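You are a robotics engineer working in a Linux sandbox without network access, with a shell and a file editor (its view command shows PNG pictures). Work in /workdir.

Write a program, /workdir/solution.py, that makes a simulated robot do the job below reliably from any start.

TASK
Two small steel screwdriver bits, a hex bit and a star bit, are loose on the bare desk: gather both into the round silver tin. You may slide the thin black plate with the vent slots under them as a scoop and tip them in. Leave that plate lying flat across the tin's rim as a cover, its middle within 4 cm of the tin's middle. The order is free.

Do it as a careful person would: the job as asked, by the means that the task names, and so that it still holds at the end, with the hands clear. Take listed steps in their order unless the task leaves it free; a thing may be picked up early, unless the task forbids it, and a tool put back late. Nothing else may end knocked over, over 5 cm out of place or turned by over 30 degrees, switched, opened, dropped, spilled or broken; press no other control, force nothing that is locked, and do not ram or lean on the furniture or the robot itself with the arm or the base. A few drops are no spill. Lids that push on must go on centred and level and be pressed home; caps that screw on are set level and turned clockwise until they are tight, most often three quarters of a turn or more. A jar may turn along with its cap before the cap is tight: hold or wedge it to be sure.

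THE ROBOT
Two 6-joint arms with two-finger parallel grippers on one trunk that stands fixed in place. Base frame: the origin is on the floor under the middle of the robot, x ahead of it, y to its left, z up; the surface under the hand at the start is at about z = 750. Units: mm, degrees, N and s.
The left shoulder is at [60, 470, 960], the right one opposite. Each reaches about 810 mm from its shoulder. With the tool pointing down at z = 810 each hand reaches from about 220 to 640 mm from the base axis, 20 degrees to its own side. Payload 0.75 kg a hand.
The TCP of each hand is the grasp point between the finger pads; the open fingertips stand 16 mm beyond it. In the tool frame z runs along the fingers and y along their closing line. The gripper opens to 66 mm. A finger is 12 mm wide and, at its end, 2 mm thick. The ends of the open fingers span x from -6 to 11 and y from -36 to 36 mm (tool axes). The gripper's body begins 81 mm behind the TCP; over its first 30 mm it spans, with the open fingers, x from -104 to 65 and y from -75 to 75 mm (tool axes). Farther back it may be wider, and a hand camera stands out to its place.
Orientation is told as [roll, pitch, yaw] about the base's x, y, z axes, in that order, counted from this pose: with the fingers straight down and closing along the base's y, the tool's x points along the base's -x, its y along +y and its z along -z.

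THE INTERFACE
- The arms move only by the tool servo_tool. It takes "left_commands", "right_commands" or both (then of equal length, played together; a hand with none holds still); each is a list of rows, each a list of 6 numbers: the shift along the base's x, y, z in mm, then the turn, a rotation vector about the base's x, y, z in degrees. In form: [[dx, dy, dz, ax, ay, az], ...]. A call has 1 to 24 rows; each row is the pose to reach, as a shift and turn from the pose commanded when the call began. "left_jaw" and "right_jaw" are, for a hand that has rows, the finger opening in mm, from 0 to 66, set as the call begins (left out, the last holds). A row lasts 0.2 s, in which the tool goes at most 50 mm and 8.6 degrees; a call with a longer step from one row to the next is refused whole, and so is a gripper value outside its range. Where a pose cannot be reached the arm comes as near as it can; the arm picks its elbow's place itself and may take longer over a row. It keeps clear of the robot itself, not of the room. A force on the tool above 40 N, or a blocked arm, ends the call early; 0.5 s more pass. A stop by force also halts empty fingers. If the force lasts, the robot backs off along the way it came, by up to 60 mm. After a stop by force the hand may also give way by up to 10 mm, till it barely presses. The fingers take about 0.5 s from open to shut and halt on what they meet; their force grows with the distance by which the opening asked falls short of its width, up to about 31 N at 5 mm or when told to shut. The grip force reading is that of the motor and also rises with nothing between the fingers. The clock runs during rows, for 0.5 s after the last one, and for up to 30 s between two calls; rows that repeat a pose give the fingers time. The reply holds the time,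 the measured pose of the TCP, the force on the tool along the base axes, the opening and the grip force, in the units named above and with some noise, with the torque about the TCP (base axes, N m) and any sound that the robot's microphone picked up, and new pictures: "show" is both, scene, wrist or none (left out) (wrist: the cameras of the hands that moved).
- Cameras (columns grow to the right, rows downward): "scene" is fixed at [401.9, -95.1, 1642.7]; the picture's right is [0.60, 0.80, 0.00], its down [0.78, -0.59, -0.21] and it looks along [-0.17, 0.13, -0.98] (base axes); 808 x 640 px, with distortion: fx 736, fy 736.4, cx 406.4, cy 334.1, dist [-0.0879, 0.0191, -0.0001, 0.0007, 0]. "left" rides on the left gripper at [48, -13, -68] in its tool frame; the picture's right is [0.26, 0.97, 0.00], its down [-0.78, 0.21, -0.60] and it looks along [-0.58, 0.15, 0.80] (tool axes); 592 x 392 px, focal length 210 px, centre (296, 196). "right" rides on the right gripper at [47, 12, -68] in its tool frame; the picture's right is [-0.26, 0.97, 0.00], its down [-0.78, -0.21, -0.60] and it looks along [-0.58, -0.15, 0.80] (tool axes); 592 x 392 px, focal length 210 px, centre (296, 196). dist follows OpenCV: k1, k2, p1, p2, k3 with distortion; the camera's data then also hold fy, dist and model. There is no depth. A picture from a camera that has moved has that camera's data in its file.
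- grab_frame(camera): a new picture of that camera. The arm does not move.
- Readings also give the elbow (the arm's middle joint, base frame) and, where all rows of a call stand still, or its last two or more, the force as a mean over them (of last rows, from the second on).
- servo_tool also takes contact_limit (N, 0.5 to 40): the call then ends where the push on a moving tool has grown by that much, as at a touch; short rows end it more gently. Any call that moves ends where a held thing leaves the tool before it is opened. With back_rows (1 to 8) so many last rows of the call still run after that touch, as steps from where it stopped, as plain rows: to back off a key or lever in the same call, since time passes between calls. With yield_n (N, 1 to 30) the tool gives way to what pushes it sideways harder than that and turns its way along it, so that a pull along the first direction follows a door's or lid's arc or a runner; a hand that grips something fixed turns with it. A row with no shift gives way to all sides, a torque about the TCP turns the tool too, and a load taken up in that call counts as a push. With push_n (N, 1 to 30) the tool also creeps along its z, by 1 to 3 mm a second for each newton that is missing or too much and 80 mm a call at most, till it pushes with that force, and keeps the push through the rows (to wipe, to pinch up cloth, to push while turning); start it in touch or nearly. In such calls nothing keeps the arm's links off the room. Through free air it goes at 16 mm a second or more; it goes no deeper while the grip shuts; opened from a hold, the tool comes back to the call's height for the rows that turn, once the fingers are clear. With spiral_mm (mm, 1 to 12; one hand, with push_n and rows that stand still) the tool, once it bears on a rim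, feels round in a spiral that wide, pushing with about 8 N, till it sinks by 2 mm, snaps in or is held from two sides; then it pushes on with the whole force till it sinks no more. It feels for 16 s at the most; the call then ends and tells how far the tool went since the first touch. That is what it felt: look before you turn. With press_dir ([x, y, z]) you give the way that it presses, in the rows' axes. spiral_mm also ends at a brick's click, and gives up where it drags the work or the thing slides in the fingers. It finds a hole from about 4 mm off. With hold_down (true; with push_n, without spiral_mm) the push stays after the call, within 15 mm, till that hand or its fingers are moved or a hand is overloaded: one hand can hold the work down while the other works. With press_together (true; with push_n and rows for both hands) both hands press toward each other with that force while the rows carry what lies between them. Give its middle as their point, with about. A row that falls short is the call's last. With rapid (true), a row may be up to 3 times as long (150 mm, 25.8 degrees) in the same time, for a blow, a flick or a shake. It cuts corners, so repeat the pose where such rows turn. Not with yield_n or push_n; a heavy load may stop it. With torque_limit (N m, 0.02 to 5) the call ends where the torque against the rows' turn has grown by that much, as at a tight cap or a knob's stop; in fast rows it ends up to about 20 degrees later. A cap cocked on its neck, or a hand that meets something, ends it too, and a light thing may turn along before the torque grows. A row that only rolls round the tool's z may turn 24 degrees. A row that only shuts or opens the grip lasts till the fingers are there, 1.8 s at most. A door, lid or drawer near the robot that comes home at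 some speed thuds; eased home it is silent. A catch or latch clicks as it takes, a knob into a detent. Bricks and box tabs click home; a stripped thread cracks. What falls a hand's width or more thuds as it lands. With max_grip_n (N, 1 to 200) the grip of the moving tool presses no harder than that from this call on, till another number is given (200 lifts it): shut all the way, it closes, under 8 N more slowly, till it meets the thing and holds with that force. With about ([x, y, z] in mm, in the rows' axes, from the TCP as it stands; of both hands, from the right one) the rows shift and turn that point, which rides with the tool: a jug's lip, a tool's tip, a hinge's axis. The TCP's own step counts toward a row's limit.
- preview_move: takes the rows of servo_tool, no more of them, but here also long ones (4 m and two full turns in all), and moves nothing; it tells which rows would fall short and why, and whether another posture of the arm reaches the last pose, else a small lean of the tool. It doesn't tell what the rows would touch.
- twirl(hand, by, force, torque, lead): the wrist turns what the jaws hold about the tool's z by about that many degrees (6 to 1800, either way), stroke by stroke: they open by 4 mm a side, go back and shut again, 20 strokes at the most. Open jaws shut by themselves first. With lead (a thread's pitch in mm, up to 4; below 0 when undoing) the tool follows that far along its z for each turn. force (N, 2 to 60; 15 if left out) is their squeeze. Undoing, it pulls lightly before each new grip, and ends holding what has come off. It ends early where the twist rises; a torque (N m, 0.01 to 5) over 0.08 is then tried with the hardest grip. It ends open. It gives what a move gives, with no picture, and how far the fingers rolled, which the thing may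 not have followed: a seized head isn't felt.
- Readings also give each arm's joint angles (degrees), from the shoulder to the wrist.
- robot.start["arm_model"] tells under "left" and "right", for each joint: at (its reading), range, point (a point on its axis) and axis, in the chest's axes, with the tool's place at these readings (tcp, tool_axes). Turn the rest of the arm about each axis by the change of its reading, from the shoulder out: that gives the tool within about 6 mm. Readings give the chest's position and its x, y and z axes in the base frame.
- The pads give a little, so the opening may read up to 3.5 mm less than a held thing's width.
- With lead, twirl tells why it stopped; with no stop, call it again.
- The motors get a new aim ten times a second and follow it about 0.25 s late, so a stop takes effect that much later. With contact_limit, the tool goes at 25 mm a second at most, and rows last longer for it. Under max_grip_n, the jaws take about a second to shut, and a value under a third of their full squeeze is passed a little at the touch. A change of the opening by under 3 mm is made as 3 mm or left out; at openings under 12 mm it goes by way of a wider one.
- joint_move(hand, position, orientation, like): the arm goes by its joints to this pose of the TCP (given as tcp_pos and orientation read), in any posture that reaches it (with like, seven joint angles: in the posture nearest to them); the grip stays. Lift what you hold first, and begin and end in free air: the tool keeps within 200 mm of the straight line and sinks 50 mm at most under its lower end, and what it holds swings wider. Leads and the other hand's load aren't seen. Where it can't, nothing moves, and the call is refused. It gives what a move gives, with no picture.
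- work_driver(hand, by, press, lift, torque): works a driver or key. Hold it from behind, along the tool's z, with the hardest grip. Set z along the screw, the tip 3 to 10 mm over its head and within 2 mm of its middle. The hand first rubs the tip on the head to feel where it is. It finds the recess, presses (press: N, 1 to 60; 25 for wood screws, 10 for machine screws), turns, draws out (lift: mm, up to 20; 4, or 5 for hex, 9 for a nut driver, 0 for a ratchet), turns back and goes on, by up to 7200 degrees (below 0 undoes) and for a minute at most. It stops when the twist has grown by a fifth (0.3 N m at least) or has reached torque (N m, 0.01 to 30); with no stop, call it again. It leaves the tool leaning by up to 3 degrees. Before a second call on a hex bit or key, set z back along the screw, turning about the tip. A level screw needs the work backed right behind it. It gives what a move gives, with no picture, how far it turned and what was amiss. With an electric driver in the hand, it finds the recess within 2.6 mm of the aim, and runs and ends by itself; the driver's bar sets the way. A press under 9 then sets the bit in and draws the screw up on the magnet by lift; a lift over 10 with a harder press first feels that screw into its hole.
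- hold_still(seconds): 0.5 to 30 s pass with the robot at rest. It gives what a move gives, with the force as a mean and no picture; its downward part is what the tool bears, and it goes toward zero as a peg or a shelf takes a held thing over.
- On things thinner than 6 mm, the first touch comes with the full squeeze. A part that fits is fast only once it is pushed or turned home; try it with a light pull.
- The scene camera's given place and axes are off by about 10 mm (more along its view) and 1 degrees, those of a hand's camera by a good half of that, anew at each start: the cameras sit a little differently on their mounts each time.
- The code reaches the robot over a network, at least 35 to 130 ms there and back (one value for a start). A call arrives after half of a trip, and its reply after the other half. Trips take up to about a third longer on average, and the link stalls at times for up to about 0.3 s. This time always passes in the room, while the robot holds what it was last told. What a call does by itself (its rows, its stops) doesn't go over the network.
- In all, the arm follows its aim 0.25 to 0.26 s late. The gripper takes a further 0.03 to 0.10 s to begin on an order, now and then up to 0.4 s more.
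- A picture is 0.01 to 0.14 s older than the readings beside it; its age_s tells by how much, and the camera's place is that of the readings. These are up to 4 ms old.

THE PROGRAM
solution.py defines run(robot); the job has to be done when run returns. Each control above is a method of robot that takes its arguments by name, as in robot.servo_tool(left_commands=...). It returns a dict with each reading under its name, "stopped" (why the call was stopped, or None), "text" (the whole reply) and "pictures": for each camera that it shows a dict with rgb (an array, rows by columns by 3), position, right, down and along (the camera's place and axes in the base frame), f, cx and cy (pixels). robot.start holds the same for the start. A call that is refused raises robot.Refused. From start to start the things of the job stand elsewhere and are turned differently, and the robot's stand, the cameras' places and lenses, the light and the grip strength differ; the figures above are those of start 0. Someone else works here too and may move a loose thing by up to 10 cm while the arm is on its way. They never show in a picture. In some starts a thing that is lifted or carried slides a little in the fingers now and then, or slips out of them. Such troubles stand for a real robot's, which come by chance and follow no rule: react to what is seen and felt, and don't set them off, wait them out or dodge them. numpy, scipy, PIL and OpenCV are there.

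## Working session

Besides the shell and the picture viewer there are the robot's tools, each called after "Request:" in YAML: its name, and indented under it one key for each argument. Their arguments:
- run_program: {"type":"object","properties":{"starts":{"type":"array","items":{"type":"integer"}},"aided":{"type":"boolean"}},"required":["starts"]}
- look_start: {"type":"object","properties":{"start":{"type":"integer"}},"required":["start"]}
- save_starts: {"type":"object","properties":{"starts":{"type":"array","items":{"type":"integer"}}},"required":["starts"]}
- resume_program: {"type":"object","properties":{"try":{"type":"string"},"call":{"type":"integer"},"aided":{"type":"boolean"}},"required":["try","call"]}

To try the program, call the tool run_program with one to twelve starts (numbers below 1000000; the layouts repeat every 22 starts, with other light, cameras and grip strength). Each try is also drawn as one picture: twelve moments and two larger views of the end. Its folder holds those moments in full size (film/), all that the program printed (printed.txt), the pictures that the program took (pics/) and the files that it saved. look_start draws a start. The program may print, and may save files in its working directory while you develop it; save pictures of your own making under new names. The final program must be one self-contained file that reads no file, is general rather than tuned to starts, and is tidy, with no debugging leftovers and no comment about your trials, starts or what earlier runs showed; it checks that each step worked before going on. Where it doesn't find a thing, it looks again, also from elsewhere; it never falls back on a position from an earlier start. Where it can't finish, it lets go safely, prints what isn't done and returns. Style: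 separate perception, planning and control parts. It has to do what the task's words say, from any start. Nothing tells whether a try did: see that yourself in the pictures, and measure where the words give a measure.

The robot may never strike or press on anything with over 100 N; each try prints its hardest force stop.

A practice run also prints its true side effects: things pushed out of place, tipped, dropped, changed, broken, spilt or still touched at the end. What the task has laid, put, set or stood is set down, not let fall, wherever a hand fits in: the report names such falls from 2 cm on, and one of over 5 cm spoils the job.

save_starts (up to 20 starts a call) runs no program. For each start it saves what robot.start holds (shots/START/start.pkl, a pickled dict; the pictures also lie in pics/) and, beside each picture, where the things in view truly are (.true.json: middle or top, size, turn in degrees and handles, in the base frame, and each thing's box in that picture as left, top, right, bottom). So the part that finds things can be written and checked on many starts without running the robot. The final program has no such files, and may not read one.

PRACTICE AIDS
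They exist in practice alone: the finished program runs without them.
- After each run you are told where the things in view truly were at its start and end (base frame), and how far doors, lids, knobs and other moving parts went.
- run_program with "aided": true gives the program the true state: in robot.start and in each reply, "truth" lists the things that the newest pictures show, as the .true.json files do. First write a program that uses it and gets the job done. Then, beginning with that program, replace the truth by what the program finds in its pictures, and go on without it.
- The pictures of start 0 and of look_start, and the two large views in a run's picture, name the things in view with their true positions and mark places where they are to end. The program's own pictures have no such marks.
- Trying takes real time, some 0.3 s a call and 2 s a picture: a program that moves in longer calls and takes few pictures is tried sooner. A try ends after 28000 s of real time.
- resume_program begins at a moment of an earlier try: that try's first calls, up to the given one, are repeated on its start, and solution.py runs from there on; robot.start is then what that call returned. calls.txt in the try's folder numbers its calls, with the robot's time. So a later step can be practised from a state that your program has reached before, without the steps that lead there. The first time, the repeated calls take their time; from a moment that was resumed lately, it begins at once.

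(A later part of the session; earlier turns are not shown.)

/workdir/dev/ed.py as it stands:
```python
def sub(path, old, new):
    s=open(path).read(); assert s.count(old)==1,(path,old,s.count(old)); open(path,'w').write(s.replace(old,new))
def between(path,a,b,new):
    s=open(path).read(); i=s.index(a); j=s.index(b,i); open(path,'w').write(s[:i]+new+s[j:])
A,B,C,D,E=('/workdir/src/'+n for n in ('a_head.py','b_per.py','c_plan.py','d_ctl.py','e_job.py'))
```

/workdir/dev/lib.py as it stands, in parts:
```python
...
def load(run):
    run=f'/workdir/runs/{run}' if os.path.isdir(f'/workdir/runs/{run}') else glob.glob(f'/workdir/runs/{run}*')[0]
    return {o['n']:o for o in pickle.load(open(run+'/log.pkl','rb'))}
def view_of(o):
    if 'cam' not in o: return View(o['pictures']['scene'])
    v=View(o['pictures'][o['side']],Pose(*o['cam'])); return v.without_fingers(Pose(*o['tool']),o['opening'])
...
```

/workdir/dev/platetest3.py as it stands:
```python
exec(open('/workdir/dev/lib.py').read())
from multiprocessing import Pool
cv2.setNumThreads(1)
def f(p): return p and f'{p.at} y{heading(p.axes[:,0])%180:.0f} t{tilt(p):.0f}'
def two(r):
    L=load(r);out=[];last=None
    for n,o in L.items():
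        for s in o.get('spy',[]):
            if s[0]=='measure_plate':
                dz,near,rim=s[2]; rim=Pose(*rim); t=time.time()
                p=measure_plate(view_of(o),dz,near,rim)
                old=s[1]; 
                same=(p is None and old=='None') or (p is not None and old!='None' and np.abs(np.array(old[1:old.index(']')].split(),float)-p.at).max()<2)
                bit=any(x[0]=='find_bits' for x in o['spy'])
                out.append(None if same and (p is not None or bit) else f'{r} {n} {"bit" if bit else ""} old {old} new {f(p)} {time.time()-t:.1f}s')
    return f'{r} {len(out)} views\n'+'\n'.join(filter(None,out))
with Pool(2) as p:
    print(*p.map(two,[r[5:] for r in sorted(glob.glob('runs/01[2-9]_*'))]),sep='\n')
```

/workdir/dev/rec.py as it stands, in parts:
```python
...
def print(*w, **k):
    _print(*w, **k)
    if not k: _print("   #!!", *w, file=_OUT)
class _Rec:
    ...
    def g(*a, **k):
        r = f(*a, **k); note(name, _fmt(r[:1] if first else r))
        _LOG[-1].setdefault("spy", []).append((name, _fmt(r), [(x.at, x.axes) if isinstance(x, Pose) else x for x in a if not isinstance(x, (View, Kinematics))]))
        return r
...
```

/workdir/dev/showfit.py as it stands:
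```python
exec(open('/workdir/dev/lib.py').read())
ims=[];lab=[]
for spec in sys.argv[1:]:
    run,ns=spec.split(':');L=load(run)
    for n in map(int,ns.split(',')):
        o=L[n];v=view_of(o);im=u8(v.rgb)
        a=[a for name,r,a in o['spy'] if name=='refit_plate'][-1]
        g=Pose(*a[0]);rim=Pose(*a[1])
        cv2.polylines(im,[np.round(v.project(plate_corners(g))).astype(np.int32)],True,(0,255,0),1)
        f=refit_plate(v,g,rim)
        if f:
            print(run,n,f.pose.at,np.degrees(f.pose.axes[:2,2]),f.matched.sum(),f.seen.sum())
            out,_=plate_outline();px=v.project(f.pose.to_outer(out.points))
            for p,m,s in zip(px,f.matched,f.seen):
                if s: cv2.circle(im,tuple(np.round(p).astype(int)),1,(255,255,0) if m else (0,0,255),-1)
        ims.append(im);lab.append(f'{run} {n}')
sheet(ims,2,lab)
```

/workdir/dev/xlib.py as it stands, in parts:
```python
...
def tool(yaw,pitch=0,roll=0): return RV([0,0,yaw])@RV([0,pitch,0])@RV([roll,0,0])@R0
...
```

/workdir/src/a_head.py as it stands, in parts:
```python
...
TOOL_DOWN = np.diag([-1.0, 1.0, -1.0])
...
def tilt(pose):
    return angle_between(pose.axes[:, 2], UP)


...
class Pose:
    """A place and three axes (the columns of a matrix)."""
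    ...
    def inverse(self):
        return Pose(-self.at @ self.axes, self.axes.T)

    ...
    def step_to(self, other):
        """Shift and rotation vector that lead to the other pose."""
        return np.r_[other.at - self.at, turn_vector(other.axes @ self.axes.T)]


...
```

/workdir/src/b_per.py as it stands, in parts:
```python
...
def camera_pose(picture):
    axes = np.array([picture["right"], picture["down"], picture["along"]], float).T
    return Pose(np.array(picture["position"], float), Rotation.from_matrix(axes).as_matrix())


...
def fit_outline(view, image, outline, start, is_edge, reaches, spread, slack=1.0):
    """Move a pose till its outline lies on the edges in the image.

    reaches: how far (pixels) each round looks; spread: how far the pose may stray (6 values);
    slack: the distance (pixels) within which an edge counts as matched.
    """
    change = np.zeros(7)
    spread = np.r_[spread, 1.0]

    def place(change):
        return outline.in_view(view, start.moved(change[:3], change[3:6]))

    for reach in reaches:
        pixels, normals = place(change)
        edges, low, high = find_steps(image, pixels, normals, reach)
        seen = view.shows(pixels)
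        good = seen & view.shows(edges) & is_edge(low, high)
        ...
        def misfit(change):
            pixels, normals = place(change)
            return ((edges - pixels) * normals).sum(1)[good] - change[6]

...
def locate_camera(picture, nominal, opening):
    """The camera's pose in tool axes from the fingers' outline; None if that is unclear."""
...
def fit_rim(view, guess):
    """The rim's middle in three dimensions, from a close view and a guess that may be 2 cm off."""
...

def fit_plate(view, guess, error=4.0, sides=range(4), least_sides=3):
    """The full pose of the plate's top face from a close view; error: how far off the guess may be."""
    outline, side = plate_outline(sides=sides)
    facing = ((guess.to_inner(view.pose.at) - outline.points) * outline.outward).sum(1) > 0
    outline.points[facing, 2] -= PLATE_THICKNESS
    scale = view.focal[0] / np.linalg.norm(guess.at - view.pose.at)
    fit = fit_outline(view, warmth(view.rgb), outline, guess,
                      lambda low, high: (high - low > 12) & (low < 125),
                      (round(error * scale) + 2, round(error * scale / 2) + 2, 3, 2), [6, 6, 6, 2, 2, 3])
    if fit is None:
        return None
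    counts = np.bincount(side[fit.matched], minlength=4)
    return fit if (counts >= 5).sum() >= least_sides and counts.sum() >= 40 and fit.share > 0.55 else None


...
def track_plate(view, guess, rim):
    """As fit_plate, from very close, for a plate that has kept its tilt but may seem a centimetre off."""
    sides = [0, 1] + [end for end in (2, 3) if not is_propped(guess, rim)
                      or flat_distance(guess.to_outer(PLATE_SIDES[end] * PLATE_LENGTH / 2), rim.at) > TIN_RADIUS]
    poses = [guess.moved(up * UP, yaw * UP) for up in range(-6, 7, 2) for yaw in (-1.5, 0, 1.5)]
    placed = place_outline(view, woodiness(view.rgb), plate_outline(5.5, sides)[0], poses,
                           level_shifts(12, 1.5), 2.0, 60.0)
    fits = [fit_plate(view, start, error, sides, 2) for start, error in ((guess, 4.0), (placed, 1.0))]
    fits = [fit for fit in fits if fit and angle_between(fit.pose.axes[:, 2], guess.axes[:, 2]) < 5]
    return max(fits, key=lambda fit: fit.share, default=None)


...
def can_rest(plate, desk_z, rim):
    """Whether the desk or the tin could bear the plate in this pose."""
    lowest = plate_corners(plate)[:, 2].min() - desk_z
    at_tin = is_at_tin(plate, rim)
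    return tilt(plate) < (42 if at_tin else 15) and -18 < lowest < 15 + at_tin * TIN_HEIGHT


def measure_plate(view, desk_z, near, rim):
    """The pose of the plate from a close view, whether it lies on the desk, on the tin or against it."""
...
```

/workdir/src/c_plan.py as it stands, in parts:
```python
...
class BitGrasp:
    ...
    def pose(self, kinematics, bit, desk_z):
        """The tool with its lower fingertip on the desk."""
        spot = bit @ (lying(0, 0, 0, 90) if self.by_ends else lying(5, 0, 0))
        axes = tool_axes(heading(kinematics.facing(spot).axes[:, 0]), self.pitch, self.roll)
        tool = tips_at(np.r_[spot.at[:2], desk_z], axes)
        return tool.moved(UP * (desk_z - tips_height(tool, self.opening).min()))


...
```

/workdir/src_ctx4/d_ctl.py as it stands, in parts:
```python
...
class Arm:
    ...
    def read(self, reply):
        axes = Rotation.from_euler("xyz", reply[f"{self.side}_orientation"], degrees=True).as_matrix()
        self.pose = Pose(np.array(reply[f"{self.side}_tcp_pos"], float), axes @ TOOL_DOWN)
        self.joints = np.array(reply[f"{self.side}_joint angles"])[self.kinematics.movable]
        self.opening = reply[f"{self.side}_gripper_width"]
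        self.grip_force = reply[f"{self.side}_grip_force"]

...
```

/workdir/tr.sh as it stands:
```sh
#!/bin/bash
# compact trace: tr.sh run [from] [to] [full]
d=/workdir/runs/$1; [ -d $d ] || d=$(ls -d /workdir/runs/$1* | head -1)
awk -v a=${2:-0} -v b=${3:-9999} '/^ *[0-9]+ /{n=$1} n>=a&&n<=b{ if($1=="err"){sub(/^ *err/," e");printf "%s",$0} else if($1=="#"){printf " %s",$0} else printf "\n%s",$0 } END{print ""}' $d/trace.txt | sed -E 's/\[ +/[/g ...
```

Request:
run_program:
  starts: [10,12,3,15,18,19]
  aided: true

```text
start 10: the program ran to its end; ended at 92 s after 71 calls; force stops 0; side effects: none; picture: runs/016_start10/film.png
truly, at the start (base frame, mm): hex bit middle [446.0, -140.0, 752.0], turned -90.0 degrees; screw tin middle [385.0, -16.0, 764.0], turned 94.0 degrees; star bit middle [416.0, 50.0, 752.0], turned -90.0 degrees; memory cover middle [350.0, 130.0, 751.0], turned -90.0 degrees; dusting brush middle [418.0, -231.0, 756.0], turned 23.0 degrees; toothbrush middle [442.0, -283.0, 756.0], turned 21.0 degrees; rubber pad middle [372.0, 11.0, 753.0], turned 179.0 degrees; long flat screwdriver middle [484.0, -316.0, 763.0], turned 30.0 degrees; stickered netbook right touchpad button middle [459.0, 181.0, 775.0], slid to -0.0 (shut 0.0, open 1.0); stickered netbook left touchpad button middle [452.0, 221.0, 775.0], slid to -0.0 (shut 0.0, open 1.0); charging plug middle [636.0, -210.0, 756.0], turned 8.0 degrees; stickered netbook lid middle [548.0, 218.0, 782.0], turned to -0.0 degrees (shut 0.0, open 115.0); stickered netbook top cover middle [543.0, 217.0, 765.0], turned -80.0 degrees; stickered netbook middle [555.0, 219.0, 762.0], turned -80.0 degrees; plain netbook right touchpad button middle [304.0, 393.0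, 775.0], slid to -0.0 (shut 0.0, open 1.0); plain netbook power button middle [478.0, 389.0, 776.0], slid to -0.0 (shut 0.0, open 1.0)
truly, at the end (base frame, mm): hex bit middle [446.0, -140.0, 752.0], turned -90.0 degrees; screw tin middle [383.0, -17.0, 764.0], turned 97.0 degrees; star bit middle [416.0, 50.0, 752.0], turned -90.0 degrees; memory cover middle [384.0, -19.0, 778.0], turned -67.0 degrees; plain netbook left touchpad button middle [285.0, 428.0, 775.0], slid to -0.0 (shut 0.0, open 1.0); plain netbook right touchpad button middle [304.0, 393.0, 775.0], slid to -0.0 (shut 0.0, open 1.0); plain netbook top cover middle [365.0, 449.0, 765.0], turned -61.0 degrees; plain netbook middle [370.0, 452.0, 761.0], turned -61.0 degrees; spare netbook keyboard middle [385.0, -530.0, 752.0], turned -86.0 degrees; plain netbook lid middle [498.0, 522.0, 843.0], turned to 134.3 degrees (shut 0.0, open 115.0); plain netbook power button middle [478.0, 389.0, 776.0], slid to -0.0 (shut 0.0, open 1.0); toothbrush middle [442.0, -283.0, 756.0], turned 21.0 degrees; stickered netbook left touchpad button middle [452.0, 221.0, 775.0], slid to -0.0 (shut 0.0, open 1.0); dusting brush middle [418.0, -231.0, 756.0], turned 23.0 degrees; stickered netbook right touchpad button middle [459.0, 181.0, 775.0], slid to -0.0 (shut 0.0, open 1.0); long flat screwdriver middle [484.0, -316.0, 763.0], turned 30.0 degrees
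truly, parts that move: stickered netbook right touchpad button slides from 0 (shut) to 1 (open) mm: -0 at the start, -0 to -0 on the way, -0 at the end; stickered netbook left touchpad button slides from 0 (shut) to 1 (open) mm: -0 at the start, -0 to -0 on the way, -0 at the end; stickered netbook lid turns from 0 (shut) to 115 (open) degrees: -0 at the start, -0 to -0 on the way, -0 at the end; plain netbook right touchpad button slides from 0 (shut) to 1 (open) mm: -0 at the start, -0 to -0 on the way, -0 at the end; plain netbook power button slides from 0 (shut) to 1 (open) mm: -0 at the start, -0 to -0 on the way, -0 at the end; plain netbook left touchpad button slides from 0 (shut) to 1 (open) mm: -0 at the start, -0 to -0 on the way, -0 at the end; plain netbook lid turns from 0 (shut) to 115 (open) degrees: 134.3 at the start, 134.3 to 134.3 on the way, 134.3 at the end
Trying again: dropped on purpose.

start 12: the program ran to its end; ended at 204 s after 157 calls; force stops 0; side effects: none; picture: runs/016_start12/film.png
truly, at the start (base frame, mm): hex bit middle [446.0, -140.0, 752.0], turned -90.0 degrees; screw tin middle [398.0, -23.0, 764.0], turned -127.0 degrees; star bit middle [416.0, 50.0, 752.0], turned -90.0 degrees; memory cover middle [350.0, 130.0, 751.0], turned -90.0 degrees; dusting brush middle [418.0, -231.0, 756.0], turned 23.0 degrees; toothbrush middle [442.0, -283.0, 756.0], turned 21.0 degrees; stickered netbook right touchpad button middle [459.0, 181.0, 775.0], slid to -0.0 (shut 0.0, open 1.0); stickered netbook left touchpad button middle [452.0, 221.0, 775.0], slid to -0.0 (shut 0.0, open 1.0); long flat screwdriver middle [484.0, -316.0, 763.0], turned 30.0 degrees; stickered netbook lid middle [548.0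, 218.0, 782.0], turned to -0.0 degrees (shut 0.0, open 115.0); stickered netbook top cover middle [543.0, 217.0, 765.0], turned -80.0 degrees; plain netbook right touchpad button middle [304.0, 393.0, 775.0], slid to -0.0 (shut 0.0, open 1.0); stickered netbook middle [555.0, 219.0, 762.0], turned -80.0 degrees; charging plug middle [636.0, -210.0, 756.0], turned 8.0 degrees; plain netbook left touchpad button middle [285.0, 428.0, 775.0], slid to -0.0 (shut 0.0, open 1.0)
truly, at the end (base frame, mm): hex bit middle [446.0, -140.0, 752.0], turned -90.0 degrees; screw tin middle [395.0, -19.0, 764.0], turned -123.0 degrees; star bit middle [417.0, 50.0, 752.0], turned -90.0 degrees; memory cover middle [394.0, -22.0, 778.0], turned -93.0 degrees; plain netbook left touchpad button middle [285.0, 428.0, 775.0], slid to -0.0 (shut 0.0, open 1.0); plain netbook right touchpad button middle [304.0, 393.0, 775.0], slid to -0.0 (shut 0.0, open 1.0); plain netbook top cover middle [365.0, 449.0, 765.0], turned -61.0 degrees; plain netbook middle [370.0, 452.0, 761.0], turned -61.0 degrees; spare netbook keyboard middle [385.0, -530.0, 752.0], turned -86.0 degrees; plain netbook power button middle [478.0, 389.0, 776.0], slid to -0.0 (shut 0.0, open 1.0); plain netbook lid middle [498.0, 522.0, 843.0], turned to 134.3 degrees (shut 0.0, open 115.0); toothbrush middle [442.0, -283.0, 756.0], turned 21.0 degrees; dusting brush middle [418.0, -231.0, 756.0], turned 23.0 degrees; long flat screwdriver middle [484.0, -316.0, 763.0], turned 30.0 degrees; stickered netbook lid middle [548.0, 218.0, 782.0], turned to -0.0 degrees (shut 0.0, open 115.0); stickered netbook top cover middle [543.0, 217.0, 765.0], turned -80.0 degrees
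truly, parts that move: stickered netbook right touchpad button slides from 0 (shut) to 1 (open) mm: -0 at the start, -0 to -0 on the way, -0 at the end; stickered netbook left touchpad button slides from 0 (shut) to 1 (open) mm: -0 at the start, -0 to -0 on the way, -0 at the end; stickered netbook lid turns from 0 (shut) to 115 (open) degrees: -0 at the start, -0 to -0 on the way, -0 at the end; plain netbook right touchpad button slides from 0 (shut) to 1 (open) mm: -0 at the start, -0 to -0 on the way, -0 at the end; plain netbook left touchpad button slides from 0 (shut) to 1 (open) mm: -0 at the start, -0 to -0 on the way, -0 at the end; plain netbook power button slides from 0 (shut) to 1 (open) mm: -0 at the start, -0 to -0 on the way, -0 at the end; plain netbook lid turns from 0 (shut) to 115 (open) degrees: 134.3 at the start, 134.3 to 134.3 on the way, 134.3 at the end
Trying again: the left arm was stopped: stopped in row 1 (left hand): the held thing left the tool; the commanded pose is now the measured one.
Trying again: the left arm was stopped: stopped in row 5 (left hand): the held thing left the tool; the commanded pose is now the measured one.
Trying again: dropped on purpose.

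start 3: the program ran to its end; ended at 97 s after 71 calls; force stops 0; side effects: none; picture: runs/016_start3/film.png
truly, at the start (base frame, mm): hex bit middle [446.0, -140.0, 752.0], turned -90.0 degrees; screw tin middle [338.0, -22.0, 764.0], turned 91.0 degrees; star bit middle [416.0, 50.0, 752.0], turned -90.0 degrees; memory cover middle [350.0, 130.0, 751.0], turned -90.0 degrees; stickered netbook right touchpad button middle [459.0, 181.0, 775.0], slid to -0.0 (shut 0.0, open 1.0); rubber pad middle [326.0, 6.0, 753.0], turned 176.0 degrees; stickered netbook left touchpad button middle [452.0, 221.0, 775.0], slid to -0.0 (shut 0.0, open 1.0); stickered netbook lid middle [548.0, 218.0, 782.0], turned to -0.0 degrees (shut 0.0, open 115.0); stickered netbook top cover middle [543.0, 217.0, 765.0], turned -80.0 degrees; stickered netbook middle [555.0, 219.0, 762.0], turned -80.0 degrees; plain netbook right touchpad button middle [304.0, 393.0, 775.0], slid to -0.0 (shut 0.0, open 1.0); dusting brush middle [418.0, -231.0, 756.0], turned 23.0 degrees; toothbrush middle [442.0, -283.0, 756.0], turned 21.0 degrees; plain netbook left touchpad button middle [285.0, 428.0, 775.0], slid to -0.0 (shut 0.0, open 1.0); plain netbook top cover middle [365.0, 449.0, 765.0], turned -61.0 degrees; plain netbook middle [370.0, 452.0, 761.0], turned -61.0 degrees
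truly, at the end (base frame, mm): hex bit middle [446.0, -140.0, 752.0], turned -90.0 degrees; screw tin middle [338.0, -22.0, 764.0], turned 91.0 degrees; star bit middle [416.0, 50.0, 752.0], turned -90.0 degrees; memory cover middle [336.0, -23.0, 778.0], turned -93.0 degrees; plain netbook left touchpad button middle [285.0, 428.0, 775.0], slid to -0.0 (shut 0.0, open 1.0); plain netbook right touchpad button middle [304.0, 393.0, 775.0], slid to -0.0 (shut 0.0, open 1.0); plain netbook top cover middle [365.0, 449.0, 765.0], turned -61.0 degrees; plain netbook middle [370.0, 452.0, 761.0], turned -61.0 degrees; spare netbook keyboard middle [385.0, -530.0, 752.0], turned -86.0 degrees; toothbrush middle [442.0, -283.0, 756.0], turned 21.0 degrees; plain netbook power button middle [478.0, 389.0, 776.0], slid to -0.0 (shut 0.0, open 1.0); plain netbook lid middle [498.0, 522.0, 843.0], turned to 134.3 degrees (shut 0.0, open 115.0); stickered netbook left touchpad button middle [452.0, 221.0, 775.0], slid to -0.0 (shut 0.0, open 1.0); dusting brush middle [418.0, -231.0, 756.0], turned 23.0 degrees; stickered netbook right touchpad button middle [459.0, 181.0, 775.0], slid to -0.0 (shut 0.0, open 1.0); long flat screwdriver middle [484.0, -316.0, 763.0], turned 30.0 degrees
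truly, parts that move: stickered netbook right touchpad button slides from 0 (shut) to 1 (open) mm: -0 at the start, -0 to -0 on the way, -0 at the end; stickered netbook left touchpad button slides from 0 (shut) to 1 (open) mm: -0 at the start, -0 to -0 on the way, -0 at the end; stickered netbook lid turns from 0 (shut) to 115 (open) degrees: -0 at the start, -0 to -0 on the way, -0 at the end; plain netbook right touchpad button slides from 0 (shut) to 1 (open) mm: -0 at the start, -0 to -0 on the way, -0 at the end; plain netbook left touchpad button slides from 0 (shut) to 1 (open) mm: -0 at the start, -0 to -0 on the way, -0 at the end; plain netbook lid turns from 0 (shut) to 115 (open) degrees: 134.3 at the start, 134.3 to 134.3 on the way, 134.3 at the end; plain netbook power button slides from 0 (shut) to 1 (open) mm: -0 at the start, -0 to -0 on the way, -0 at the end
Trying again: dropped on purpose.

start 15: the program ran to its end; ended at 135 s after 104 calls; force stops 0; side effects: none; picture: runs/016_start15/film.png
truly, at the start (base frame, mm): hex bit middle [446.0, -140.0, 752.0], turned -90.0 degrees; screw tin middle [433.0, -36.0, 764.0], turned -11.0 degrees; star bit middle [416.0, 50.0, 752.0], turned -90.0 degrees; memory cover middle [350.0, 130.0, 751.0], turned -90.0 degrees; dusting brush middle [418.0, -231.0, 756.0], turned 23.0 degrees; toothbrush middle [442.0, -283.0, 756.0], turned 21.0 degrees; stickered netbook right touchpad button middle [459.0, 181.0, 775.0], slid to -0.0 (shut 0.0, open 1.0); rubber pad middle [463.0, -31.0, 753.0], turned 74.0 degrees; stickered netbook left touchpad button middle [452.0, 221.0, 775.0], slid to -0.0 (shut 0.0, open 1.0); long flat screwdriver middle [484.0, -316.0, 763.0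], turned 30.0 degrees; stickered netbook lid middle [548.0, 218.0, 782.0], turned to -0.0 degrees (shut 0.0, open 115.0); stickered netbook top cover middle [543.0, 217.0, 765.0], turned -80.0 degrees; plain netbook right touchpad button middle [304.0, 393.0, 775.0], slid to -0.0 (shut 0.0, open 1.0); stickered netbook middle [555.0, 219.0, 762.0], turned -80.0 degrees
truly, at the end (base frame, mm): hex bit middle [446.0, -140.0, 752.0], turned -90.0 degrees; screw tin middle [433.0, -36.0, 764.0], turned -11.0 degrees; star bit middle [416.0, 50.0, 752.0], turned -90.0 degrees; memory cover middle [434.0, -40.0, 778.0], turned -58.0 degrees; plain netbook left touchpad button middle [285.0, 428.0, 775.0], slid to -0.0 (shut 0.0, open 1.0); plain netbook right touchpad button middle [304.0, 393.0, 775.0], slid to -0.0 (shut 0.0, open 1.0); plain netbook top cover middle [365.0, 449.0, 765.0], turned -61.0 degrees; plain netbook middle [370.0, 452.0, 761.0], turned -61.0 degrees; spare netbook keyboard middle [385.0, -530.0, 752.0], turned -86.0 degrees; plain netbook lid middle [498.0, 522.0, 843.0], turned to 134.3 degrees (shut 0.0, open 115.0); plain netbook power button middle [478.0, 389.0, 776.0], slid to -0.0 (shut 0.0, open 1.0); toothbrush middle [442.0, -283.0, 756.0], turned 21.0 degrees; dusting brush middle [418.0, -231.0, 756.0], turned 23.0 degrees; long flat screwdriver middle [484.0, -316.0, 763.0], turned 30.0 degrees; stickered netbook lid middle [548.0, 218.0, 782.0], turned to -0.0 degrees (shut 0.0, open 115.0); stickered netbook top cover middle [543.0, 217.0, 765.0], turned -80.0 degrees
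truly, parts that move: stickered netbook right touchpad button slides from 0 (shut) to 1 (open) mm: -0 at the start, -0 to -0 on the way, -0 at the end; stickered netbook left touchpad button slides from 0 (shut) to 1 (open) mm: -0 at the start, -0 to -0 on the way, -0 at the end; stickered netbook lid turns from 0 (shut) to 115 (open) degrees: -0 at the start, -0 to -0 on the way, -0 at the end; plain netbook right touchpad button slides from 0 (shut) to 1 (open) mm: -0 at the start, -0 to -0 on the way, -0 at the end; plain netbook left touchpad button slides from 0 (shut) to 1 (open) mm: -0 at the start, -0 to -0 on the way, -0 at the end; plain netbook lid turns from 0 (shut) to 115 (open) degrees: 134.3 at the start, 134.3 to 134.3 on the way, 134.3 at the end; plain netbook power button slides from 0 (shut) to 1 (open) mm: -0 at the start, -0 to -0 on the way, -0 at the end; power supply switch turns from -12 (shut) to 12 (open) degrees: -12 at the start, -12 to -12 on the way, -12 at the end
Trying again: dropped on purpose.
Trying again: the left arm was stopped: stopped in row 4 (left hand): the held thing left the tool; the commanded pose is now the measured one.

start 18: the program ran to its end; ended at 242 s after 190 calls; force stops 0; side effects: none; picture: runs/016_start18/film.png
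truly, at the start (base frame, mm): hex bit middle [496.0, -140.0, 752.0], turned -90.0 degrees; screw tin middle [396.0, -42.0, 764.0], turned -12.0 degrees; star bit middle [466.0, 50.0, 752.0], turned -90.0 degrees; memory cover middle [400.0, 130.0, 751.0], turned -90.0 degrees; dusting brush middle [468.0, -231.0, 756.0], turned 23.0 degrees; rubber pad middle [426.0, -37.0, 753.0], turned 73.0 degrees; toothbrush middle [492.0, -283.0, 756.0], turned 21.0 degrees; stickered netbook right touchpad button middle [509.0, 182.0, 775.0], slid to -0.0 (shut 0.0, open 1.0); stickered netbook left touchpad button middle [502.0, 221.0, 775.0], slid to -0.0 (shut 0.0, open 1.0); long flat screwdriver middle [534.0, -316.0, 763.0], turned 30.0 degrees; plain netbook right touchpad button middle [354.0, 393.0, 775.0], slid to -0.0 (shut 0.0, open 1.0); stickered netbook lid middle [598.0, 218.0, 782.0], turned to -0.0 degrees (shut 0.0, open 115.0); stickered netbook top cover middle [593.0, 217.0, 765.0], turned -80.0 degrees; stickered netbook middle [605.0, 219.0, 762.0], turned -80.0 degrees; charging plug middle [686.0, -210.0, 756.0], turned 8.0 degrees; plain netbook left touchpad button middle [335.0, 428.0, 775.0], slid to -0.0 (shut 0.0, open 1.0)
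truly, at the end (base frame, mm): hex bit middle [496.0, -140.0, 752.0], turned -90.0 degrees; screw tin middle [396.0, -42.0, 764.0], turned -12.0 degrees; star bit middle [466.0, 50.0, 752.0], turned -90.0 degrees; memory cover middle [399.0, -43.0, 778.0], turned -89.0 degrees; plain netbook left touchpad button middle [335.0, 428.0, 775.0], slid to -0.0 (shut 0.0, open 1.0); plain netbook right touchpad button middle [354.0, 393.0, 775.0], slid to -0.0 (shut 0.0, open 1.0); plain netbook top cover middle [415.0, 449.0, 765.0], turned -61.0 degrees; plain netbook middle [420.0, 452.0, 761.0], turned -61.0 degrees; spare netbook keyboard middle [435.0, -530.0, 752.0], turned -86.0 degrees; toothbrush middle [492.0, -283.0, 756.0], turned 21.0 degrees; plain netbook power button middle [528.0, 390.0, 776.0], slid to -0.0 (shut 0.0, open 1.0); plain netbook lid middle [548.0, 522.0, 843.0], turned to 134.3 degrees (shut 0.0, open 115.0); stickered netbook left touchpad button middle [502.0, 221.0, 775.0], slid to -0.0 (shut 0.0, open 1.0); dusting brush middle [468.0, -231.0, 756.0], turned 23.0 degrees; stickered netbook right touchpad button middle [509.0, 182.0, 775.0], slid to -0.0 (shut 0.0, open 1.0)
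truly, parts that move: stickered netbook right touchpad button slides from 0 (shut) to 1 (open) mm: -0 at the start, -0 to -0 on the way, -0 at the end; stickered netbook left touchpad button slides from 0 (shut) to 1 (open) mm: -0 at the start, -0 to -0 on the way, -0 at the end; plain netbook right touchpad button slides from 0 (shut) to 1 (open) mm: -0 at the start, -0 to -0 on the way, -0 at the end; stickered netbook lid turns from 0 (shut) to 115 (open) degrees: -0 at the start, -0 to -0 on the way, -0 at the end; plain netbook left touchpad button slides from 0 (shut) to 1 (open) mm: -0 at the start, -0 to -0 on the way, -0 at the end; plain netbook power button slides from 0 (shut) to 1 (open) mm: -0 at the start, -0 to -0 on the way, -0 at the end; plain netbook lid turns from 0 (shut) to 115 (open) degrees: 134.3 at the start, 134.3 to 134.3 on the way, 134.3 at the end
Trying again: dropped on purpose.
Trying again: the plate is no longer where it was.
Trying again: the plate is no longer where it was.
Trying again: the plate is no longer where it was.
Trying again: the plate is no longer where it was.
Trying again: the plate is no longer where it was.

start 19: the program ran to its end; ended at 111 s after 82 calls; force stops 0; side effects: none; picture: runs/016_start19/film.png
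truly, at the start (base frame, mm): hex bit middle [446.0, -140.0, 752.0], turned -90.0 degrees; screw tin middle [389.0, -24.0, 764.0], turned 105.0 degrees; star bit middle [416.0, 50.0, 752.0], turned -90.0 degrees; memory cover middle [350.0, 130.0, 751.0], turned -90.0 degrees; dusting brush middle [418.0, -231.0, 756.0], turned 23.0 degrees; toothbrush middle [442.0, -283.0, 756.0], turned 21.0 degrees; stickered netbook right touchpad button middle [459.0, 181.0, 775.0], slid to -0.0 (shut 0.0, open 1.0); long flat screwdriver middle [484.0, -316.0, 763.0], turned 30.0 degrees; plain netbook right touchpad button middle [304.0, 393.0, 775.0], slid to -0.0 (shut 0.0, open 1.0); stickered netbook lid middle [548.0, 218.0, 782.0], turned to -0.0 degrees (shut 0.0, open 115.0); stickered netbook top cover middle [543.0, 217.0, 765.0], turned -80.0 degrees; stickered netbook middle [555.0, 219.0, 762.0], turned -80.0 degrees; plain netbook left touchpad button middle [285.0, 428.0, 775.0], slid to -0.0 (shut 0.0, open 1.0); charging plug middle [636.0, -210.0, 756.0], turned 8.0 degrees
truly, at the end (base frame, mm): hex bit middle [446.0, -140.0, 752.0], turned -90.0 degrees; screw tin middle [389.0, -25.0, 764.0], turned 104.0 degrees; star bit middle [418.0, 43.0, 752.0], turned 108.0 degrees; memory cover middle [392.0, -21.0, 778.0], turned -16.0 degrees; plain netbook left touchpad button middle [285.0, 428.0, 775.0], slid to -0.0 (shut 0.0, open 1.0); plain netbook right touchpad button middle [304.0, 393.0, 775.0], slid to -0.0 (shut 0.0, open 1.0); plain netbook top cover middle [365.0, 449.0, 765.0], turned -61.0 degrees; plain netbook middle [370.0, 452.0, 761.0], turned -61.0 degrees; spare netbook keyboard middle [385.0, -530.0, 752.0], turned -86.0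 degrees; plain netbook power button middle [478.0, 389.0, 776.0], slid to -0.0 (shut 0.0, open 1.0); plain netbook lid middle [498.0, 522.0, 843.0], turned to 134.3 degrees (shut 0.0, open 115.0); toothbrush middle [442.0, -283.0, 756.0], turned 21.0 degrees; stickered netbook left touchpad button middle [452.0, 221.0, 775.0], slid to -0.0 (shut 0.0, open 1.0); dusting brush middle [418.0, -231.0, 756.0], turned 23.0 degrees; stickered netbook right touchpad button middle [459.0, 181.0, 775.0], slid to -0.0 (shut 0.0, open 1.0); long flat screwdriver middle [484.0, -316.0, 763.0], turned 30.0 degrees
truly, parts that move: stickered netbook right touchpad button slides from 0 (shut) to 1 (open) mm: -0 at the start, -0 to -0 on the way, -0 at the end; plain netbook right touchpad button slides from 0 (shut) to 1 (open) mm: -0 at the start, -0 to -0 on the way, -0 at the end; stickered netbook lid turns from 0 (shut) to 115 (open) degrees: -0 at the start, -0 to -0 on the way, -0 at the end; plain netbook left touchpad button slides from 0 (shut) to 1 (open) mm: -0 at the start, -0 to -0 on the way, -0 at the end; plain netbook power button slides from 0 (shut) to 1 (open) mm: -0 at the start, -0 to -0 on the way, -0 at the end; plain netbook lid turns from 0 (shut) to 115 (open) degrees: 134.3 at the start, 134.3 to 134.3 on the way, 134.3 at the end; power supply switch turns from -12 (shut) to 12 (open) degrees: -12 at the start, -12 to -12 on the way, -12 at the end; stickered netbook left touchpad button slides from 0 (shut) to 1 (open) mm: -0 at the start, -0 to -0 on the way, -0 at the end
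Trying again: dropped on purpose.
```

```bash
cd /workdir && ./tr.sh 016_start18 | cut -c1-250 | sed -n 8,48p; cat > /tmp/a.py <<'EOF'
exec(open('dev/lib.py').read())
L=load('015_start10');o=L[137];v=view_of(o)
s=[s for s in o['spy'] if s[0]=='measure_plate'][0];dz,near,rim=s[2];rim=Pose(*rim)
_f=fit_plate
def fit_plate(view,g,*a):
    f=_f(view,g,*a);print('start',g.at,tilt(g),'->',f and (f.pose.at,tilt(f.pose),f.matched.sum(),f.seen.sum(),can_rest(f.pose,dz,rim),g.step_to(f.pose)));return f
print(measure_plate(v,dz,near,rim).at)
EOF
python3 /tmp/a.py
```

```text
 19 picture left # track_plate [402.1 130.4 754.5]] 134/134
 25 picture left # track_plate [402.3 130.4 754.1]] 135/135 # grip error [0.2 0 0.1]
 29 l p[396.8 57.1 811.1] o[0.1 -24.8 -91.7] Fz2.4 w54.2 g33 e [-0.3 1.5 0] # DROP -98 0 0
 #!! Trying again: dropped on purpose.
 33 picture scene # find_plate [412 50 751.5] y85 s0.98
 36 picture left # find_plate [392 52 751.5]] y89 n[0.7 1.4]
 38 picture left # find_plate [393.1 54.6 751.5]] y89 n[0.2 1.3] # fit_rim [398.1 -41.7 782.6] y-0 n[0.4 2.1] 100/120 # covers False # plan_plate_grasps [P(p-25 a0 c3.0)] # plan_plate_shift None # plan_plate_grasps [P(p-25 a0 c3.0)]
 41 picture left # track_plate [395.3 57 754.6]] 95/109
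 43 picture left # track_plate [396.1 56.8 754.6]] 105/126
 47 picture left # track_plate [396.7 57.1 754.3]] 122/132
 53 picture left # track_plate None
 #!! Trying again: the plate is no longer where it was.
 54 l p[392.2 61.7 832.5] o[-1.4 -25.2 -90.2] Fz-9.4 w65.3 e [-2.1 2.6 -6]
 57 picture scene # find_plate [412 50 751.5] y85 s0.97
 60 picture left # find_plate [392 52 751.5]] y89 n[0.1 1.3]
 62 picture left # find_plate [393.1 54.6 751.5]] y89 n[0.6 1.4] # fit_rim [397.8 -40.7 783.8] y-0 n[0.7 2.2] 98/120 # covers False # plan_plate_grasps [P(p-25 a0 c3.0)] # plan_plate_shift None # plan_plate_grasps [P(p-25 a0 c3.0)]
 64 picture left # track_plate [394.6 56.5 755]] 98/110
 66 picture left # track_plate [395.4 56.5 753.4]] 101/123
 68 picture left # track_plate [395.9 57 753.4]] 108/131
 74 picture left # track_plate [395.9 57.2 754.1]] 109/131 # grip error [1.3 0.1 0.7]
 76 picture left # track_plate None
 #!! Trying again: the plate is no longer where it was.
 79 picture scene # find_plate [412 50 751.5] y85 s0.97
 82 picture left # find_plate [392 52 751.5]] y89 n[0.1 1.5]
 84 picture left # find_plate [393.1 54.5 751.5]] y89 n[1.8 1.3] # fit_rim [397.8 -41.9 782.8] y-0 n[0.7 2] 99/120 # covers False # plan_plate_grasps [P(p-25 a0 c3.0)] # plan_plate_shift None # plan_plate_grasps [P(p-25 a0 c3.0)]
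 87 picture left # track_plate [395.3 56.4 754.8]] 116/129
 89 picture left # track_plate [395.8 56.8 755.1]] 119/138
 92 picture left # track_plate [396.4 57.2 754.5]] 117/138
 98 picture left # track_plate None
 #!! Trying again: the plate is no longer where it was.
102 picture scene # find_plate [412 50 751.5] y85 s0.97
105 picture left # find_plate [392 52 751.5]] y89 n[0.1 1.3]
107 picture left # find_plate [393 54.6 751.5]] y89 n[0.5 1.2] # fit_rim [398.2 -40.8 783.2] y-0 n[0.4 2.2] 99/120 # covers False # plan_plate_grasps [P(p-25 a0 c3.0)] # plan_plate_shift None # plan_plate_grasps [P(p-25 a0 c3.0)]
110 picture left # track_plate [394.7 56.5 754.3]] 127/138
112 picture left # track_plate [395.2 56.7 753.3]] 116/138
116 picture left # track_plate [395.9 56.7 753.2]] 116/138
122 picture left # track_plate [396 57 752.8]] 116/138 # grip error [-2.1 0.9 -0.4]
124 picture left # track_plate [396.1 57 752.9]] 116/138 # grip error [-2 0.8 0.1]
126 picture left # track_plate [395.9 57.5 754]] 116/138 # grip error [-2.1 -0.2 0.6]
128 picture left # track_plate None
 #!! Trying again: the plate is no longer where it was.
start [360.   47.7 751.5] 0.0 -> None
start [360.   47.7 751.5] 0.0 -> (array([360. ,  45.5, 752.2]), 18.95706317630425, np.int64(104), np.int64(115), np.True_, array([ -0. ,  -2.1,   0.7, -18.9,  -1.2,  -4.4]))
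[360.   45.5 752.2]
```

```bash
cd /workdir && sed -i "s/name=='refit_plate'/name in('refit_plate','track_plate')/; s/f=refit_plate/f=track_plate/" dev/showfit.py && python3 dev/showfit.py 016_start18:47,53,74,76; ./tr.sh 016_start18 47 54 full
```

```text
016_start18 47 [396.7  57.1 754.3] [0.7 0.8] 122 132
016_start18 74 [395.9  57.2 754.1] [1.3 1. ] 109 131

 47 picture left # track_plate [396.7 57.1 754.3]] 122/132
 48 l p[394.7 58.9 774.4] o[-0.9 -25.8 -90.3] Fz4.9 w65.3 e [-1.2 1.4 -0.4]
 49 l p[394.1 59.2 771] o[-1 -25.7 -90.3] Fz4.9 w65.3 e [-0.6 0.3 -0.9]
 50 l p[394.1 59.1 770.8] o[-0.9 -25.7 -90.6] Fz10.5 w65.5 e [0 -0.1 2.3]
 51 l p[394.3 59.1 770.8] o[-0.9 -25.8 -90.5] Fz13.9 w65.6 e [0.2 0 2.5]
 52 l p[394.3 59.1 770.7] o[-0.9 -25.8 -90.5] Fz9.7 w65.6 g2 
 53 picture left # track_plate None
 #!! Trying again: the plate is no longer where it was.
 54 l p[392.2 61.7 832.5] o[-1.4 -25.2 -90.2] Fz-9.4 w65.3 e [-2.1 2.6 -6]
```

View /tmp/m.png

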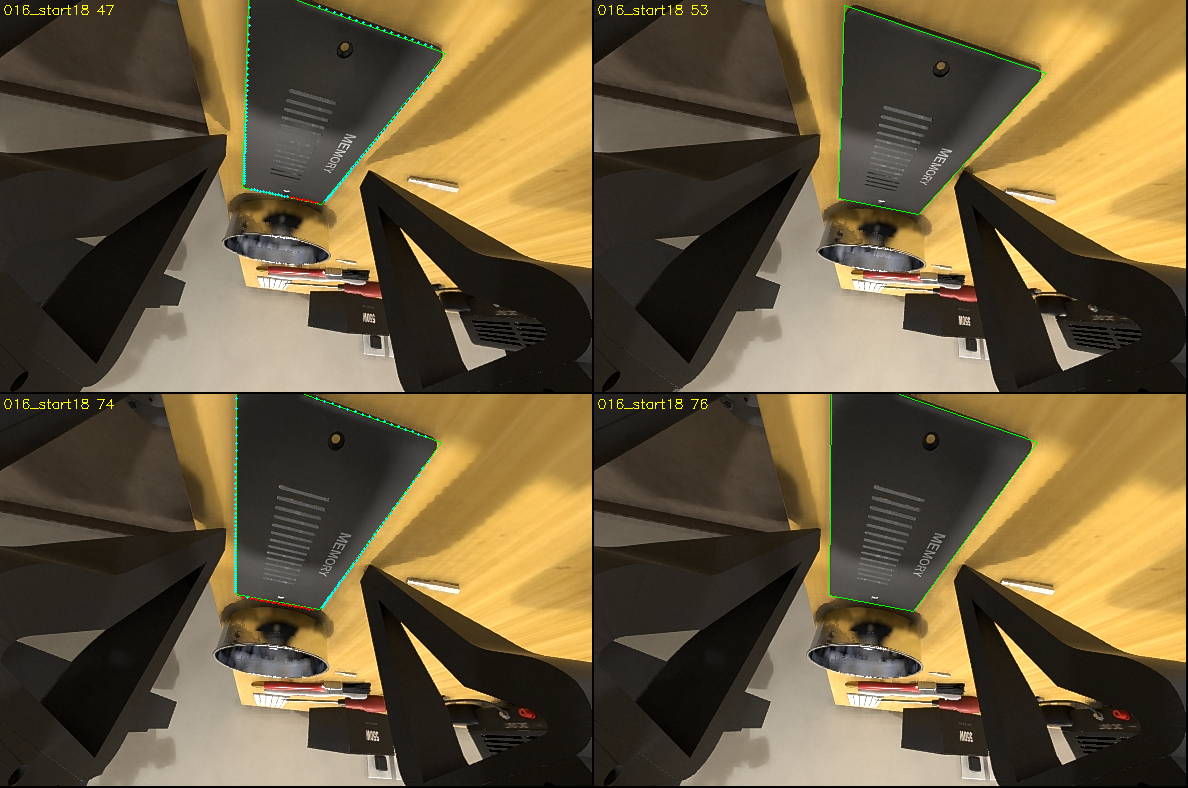

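```bash
cd /workdir && cat > /tmp/a.py <<'EOF'
exec(open('dev/lib.py').read())
L=load('016_start18')
_l=least_squares
def least_squares(*a,**k):
    r=_l(*a,**k);print('    ',np.round(r.x,1),r.nfev);return r
_f=fit_plate
def fit_plate(view,g,*a):
    f=_f(view,g,*a);print('start',g.at,a,'->',f and (f.pose.at,f.matched.sum(),f.seen.sum(),g.step_to(f.pose)));return f
for n in (47,53,76,98):
    o=L[n];v=view_of(o)
    g,rim=[Pose(*x) for x in [s for s in o['spy'] if s[0]=='track_plate'][0][2]]
    print(n);track_plate(v,g,rim)
EOF
python3 /tmp/a.py
```

```text
47
     [ 0.3  0.5  0.4 -0.6 -1.2  0.2 -0.4] 12
     [ 0.5  0.4  0.2 -0.2 -0.5  0.2 -0.1] 6
     [ 0.6  0.3 -0.1  0.  -0.   0.2  0.2] 6
     [ 0.6  0.3 -0.2  0.1  0.1  0.2  0.3] 5
start [396.1  56.8 754.6] (4.0, [0, 1, 2, 3], 2) -> (array([396.7,  57.1, 754.3]), np.int64(122), np.int64(132), array([ 0.6,  0.3, -0.2,  0.1,  0.1,  0.2]))
     [ 0.6  0.3 -0.1 -0.1 -0.2  0.2  0.1] 11
     [ 0.6  0.3 -0.1  0.   0.1  0.2  0.2] 5
     [ 0.6  0.3 -0.2  0.1  0.1  0.2  0.3] 4
     [ 0.6  0.3 -0.2  0.1  0.2  0.2  0.3] 5
start [396.1  56.8 754.6] (1.0, [0, 1, 2, 3], 2) -> (array([396.7,  57.1, 754.4]), np.int64(122), np.int64(132), array([ 0.6,  0.3, -0.2,  0.1,  0.2,  0.2]))
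53
     [-0.5  2.4  5.  -2.7  2.2 -0.5 -4.2] 12
     [-0.4  2.5  5.1 -2.6  2.3 -0.5 -4.3] 4
     [-0.5  2.9  6.  -3.   2.5 -0.6 -4.9] 7
     [-0.6  2.2  4.6 -4.6  1.4  0.6 -2.5] 21
start [396.7  57.1 754.3] (4.0, [0, 1, 2, 3], 2) -> None
     [-0.4  2.4  4.8 -2.4  2.1 -0.5 -4.1] 11
     [-0.5  2.8  5.7 -2.9  2.6 -0.6 -4.8] 7
     [-1.   4.1  7.1 -3.9  1.3 -0.7 -6.3] 12
     [-2.5  3.4  6.4 -8.9 -1.7  0.  -4.3] 22
start [396.7  57.1 754.3] (1.0, [0, 1, 2, 3], 2) -> None
76
     [-0.6  2.1  6.3 -3.3  0.4 -0.4 -5.4] 9
     [-0.3  2.2  6.6 -3.1  1.8 -0.4 -5.4] 8
     [-0.6  2.9  7.7 -4.1  0.8 -0.6 -6.2] 14
     [ 0.2  3.2  8.9 -4.5 -0.1 -1.3  0. ] 24
start [395.9  57.2 754.1] (4.0, [0, 1, 2, 3], 2) -> None
     [-0.2  1.7  5.2 -2.4  1.8 -0.4 -4.1] 11
     [-0.3  2.   6.2 -2.8  2.1 -0.4 -4.9] 8
     [-0.6  2.7  7.5 -3.8  1.1 -0.5 -6.1] 11
     [ 0.8  3.   9.1 -2.7  0.2 -1.2 -0. ] 22
start [395.9  57.2 754.1] (1.0, [0, 1, 2, 3], 2) -> None
98
     [-0.4  3.2  6.3 -2.9  1.7 -0.5 -4.7] 9
     [-0.4  3.3  6.4 -2.8  2.2 -0.5 -4.8] 5
     [-0.5  3.6  6.9 -3.1  2.  -0.5 -4.9] 10
     [-1.5  2.7  5.2 -3.8 -0.1  0.5 -1.1] 16
start [396.4  57.2 754.5] (4.0, [0, 1, 2, 3], 2) -> None
     [-0.4  2.9  5.7 -2.5  1.6 -0.5 -4.3] 12
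     [-0.4  3.3  6.5 -2.8  2.  -0.5 -4.7] 8
     [-0.9  4.2  7.5 -3.6  0.2 -0.6 -5.9] 22
     [-1.3  7.1 11.8 -1.9  0.1 -0.5 -4.8] 18
start [396.4  57.2 754.5] (1.0, [0, 1, 2, 3], 2) -> None
```

```bash
cd /workdir && cat > /tmp/a.py <<'EOF'
exec(open('dev/lib.py').read())
_l=least_squares
last=[None]
def least_squares(*a,**k):
    r=_l(*a,**k);last[0]=r.x;return r
R={'cam':[],'rim':[],'plate':[]}
for run in sorted(glob.glob('runs/01[26]_*')):
    L=load(run[5:]);out={k:[] for k in R}
    for s in ('left','right'):
        p=L[0]['pictures'][s];tool=Pose(np.array(L[0][s+'_tcp_pos']),Rotation.from_euler('xyz',L[0][s+'_orientation'],degrees=True).as_matrix()@TOOL_DOWN)
        if locate_camera(p,tool.inverse()@camera_pose(p),L[0][s+'_gripper_width']): out['cam'].append(last[0][6])
    for n,o in L.items():
        for name,r,a in o.get('spy',[]):
            if name=='fit_rim' and len(out['rim'])<4 and r!='None':
                if fit_rim(view_of(o),Pose(*a[0])): out['rim'].append(last[0][6])
            if name in('track_plate','refit_plate') and len(out['plate'])<6:
                f=fit_plate(view_of(o),Pose(*a[0]))
                if f and f.share>0.95: out['plate'].append(last[0][6])
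    print(run,{k:np.round(v,1) for k,v in out.items()})
EOF
python3 /tmp/a.py
```

```text
runs/012_start3 {'cam': array([0., 0.]), 'rim': array([ 0.1,  0.2,  0.1, -0. ]), 'plate': array([ 0.4,  0. , -0.1,  0. ,  0.1, -0. ])}
runs/012_start4 {'cam': array([-0.2]), 'rim': array([ 0. ,  0.1,  0. , -0.1]), 'plate': array([0.5, 0.1, 0.2, 0.3, 0.2, 0.4])}
runs/012_start5 {'cam': array([ 0., -0.]), 'rim': array([0.3, 0. , 0. , 0.1]), 'plate': array([ 0. , -0. , -0.2, -0. , -0.1, -0. ])}
runs/012_start6 {'cam': array([ 0.1, -0.1]), 'rim': array([ 0.1,  0.1,  0.1, -0. ]), 'plate': array([ 0. , -0.1,  0.1,  0.1,  0. ,  0.1])}
runs/012_start7 {'cam': array([-0. ,  0.2]), 'rim': array([0.1, 0.1, 0. , 0. ]), 'plate': array([-0.1,  0.1,  0.1,  0.1,  0.1,  0.1])}
runs/012_start8 {'cam': array([ 0.2, -0. ]), 'rim': array([-0.1,  0. ,  0. , -0.1]), 'plate': array([ 0.3,  0.1, -0. ,  0.1,  0. ,  0. ])}
runs/016_start10 {'cam': array([0. , 0.1]), 'rim': array([0.2, 0. , 0.2]), 'plate': array([ 0.1, -0. ,  0.2,  0. ])}
runs/016_start12 {'cam': array([ 0.3, -0.2]), 'rim': array([ 0.2,  0.2,  0.3, -0. ]), 'plate': array([ 0.1,  0. ,  0.3,  0.4,  0.1, -0. ])}
runs/016_start15 {'cam': array([0.2, 0.1]), 'rim': array([0.2, 0.1, 0. ]), 'plate': array([-0.,  0.,  0.,  0.,  0.,  0.])}
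runs/016_start18 {'cam': array([ 0.1, -0.1]), 'rim': array([-0. , -0.1, -0.3, -0. ]), 'plate': array([0.1, 0.1, 0.1, 0.1])}
runs/016_start19 {'cam': array([0.1, 0.3]), 'rim': array([-0. , -0. , -0.1,  0.2]), 'plate': array([ 0.1, -0.1,  0.2,  0.1, -0.2, -0.2])}
runs/016_start3 {'cam': array([0., 0.]), 'rim': array([ 0. , -0. , -0.2]), 'plate': array([ 0. , -0.1,  0.1, -0. ])}
```

```bash
cd /workdir && cat > /tmp/e.py <<'EOF'
exec(open('dev/ed.py').read())
sub(B,"[good] - change[6]","[good] - 0.7 * np.tanh(change[6])")
sub(B,'''    change = np.zeros(7)
    spread = np.r_[spread, 1.0]
''','''    change = np.zeros(7)      # shift, turn, and a little bleed of the bright side over all edges
    spread = np.r_[spread, 1.5]
''')
sub(B,'''def fit_plate(view, guess, error=4.0, sides=range(4), least_sides=3):''','''def fit_plate(view, guess, error=4.0, sides=range(4), least_sides=3, sway=15.0):''')
sub(B,'''error: how far off the guess may be."""''','''error and sway: how far off the guess may be."""''')
sub(B,"3, 2), [6, 6, 6, 2, 2, 3])","3, 2),\n                      sway * np.array([2, 2, 2, 1, 1, 1]))")
sub(B,"fit_plate(view, start, error, sides, 2) for","fit_plate(view, start, error, sides, 2, 2.5) for")
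sub(B,"for start, error in ((guess, 4.0), (placed, 1.0))]","for start, error in ((guess, 3.0), (placed, 1.0))]")
EOF
python3 /tmp/e.py; OMP_NUM_THREADS=1 timeout 560 python3 dev/platetest3.py 2>&1 | grep -v '^$' | grep -v views
```

```text
013_start3 36  old None new None 0.9s
013_start3 41  old None new None 0.9s
013_start3 46  old None new None 0.9s
013_start3 51  old None new None 0.8s
013_start3 56  old None new None 0.9s
013_start3 61  old None new None 0.8s
013_start3 66  old None new None 0.9s
013_start3 71  old None new None 0.8s
013_start3 76  old None new None 0.9s
013_start3 81  old None new None 0.8s
013_start3 86  old None new None 0.9s
014_start12 50  old None new [385.2  18.9 779.8] y105 t2 1.1s
014_start12 55  old None new [385.1  19.1 779.4] y105 t2 1.2s
014_start12 60  old None new [385.3  19.1 779.5] y105 t2 1.1s
014_start12 65  old None new [385.3  19.  779.5] y105 t2 1.1s
014_start12 70  old None new [385.5  19.1 779.7] y105 t2 1.2s
014_start12 75  old None new [385.4  19.1 779.4] y105 t2 1.1s
014_start12 80  old None new [385.2  19.1 779.5] y105 t2 1.2s
014_start12 85  old None new [385.   19.2 779.9] y105 t2 1.2s
014_start12 90  old None new [384.7  18.8 780.5] y105 t1 1.2s
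014_start12 95  old None new [385.3  19.1 779.8] y105 t2 1.2s
014_start12 100  old None new [385.   18.9 780.1] y105 t1 1.2s
014_start3 35  old None new None 1.2s
014_start3 42  old None new None 1.2s
014_start3 49  old None new None 1.2s
014_start3 56  old None new None 1.2s
014_start3 63  old None new None 1.2s
014_start3 72  old None new None 1.2s
014_start3 80  old None new None 1.2s
014_start3 87  old None new None 1.2s
014_start3 96  old None new None 1.2s
014_start3 104  old None new None 1.1s
014_start3 112  old None new None 1.2s
015_start10 12  old [347.4 119.2 752.7] y92 n[0.8 3.5] new [347.1 121.7 756.7] y92 t3 0.3s
015_start12 276  old [402.   19.6 747.6] y109 n[-3.8 -0. ] new [386.7  20.2 782.1] y108 t3 1.2s
015_start12 278  old [387.7  20.3 789.6] y108 n[10.6  5.2] new [386.9  19.  783.1] y108 t3 1.1s
015_start3 115  old [340.6  53.3 768.8] y94 n[-2. 17.] new [340.5  53.9 771.1] y95 t17 0.3s
016_start10 10  old [346.9 118.1 752.5] y92 n[0.1 2.3] new [347.2 121.1 756.3] y92 t3 0.3s
016_start12 123  old [400.   20.4 779.6] y86 n[0.7 0.6] new [399.7  21.  782. ] y86 t2 1.3s
016_start3 38  old [345.1  50.2 754.2] y85 n[ 1.9 15.6] new [344.   52.9 771.6] y85 t17 0.6s
```

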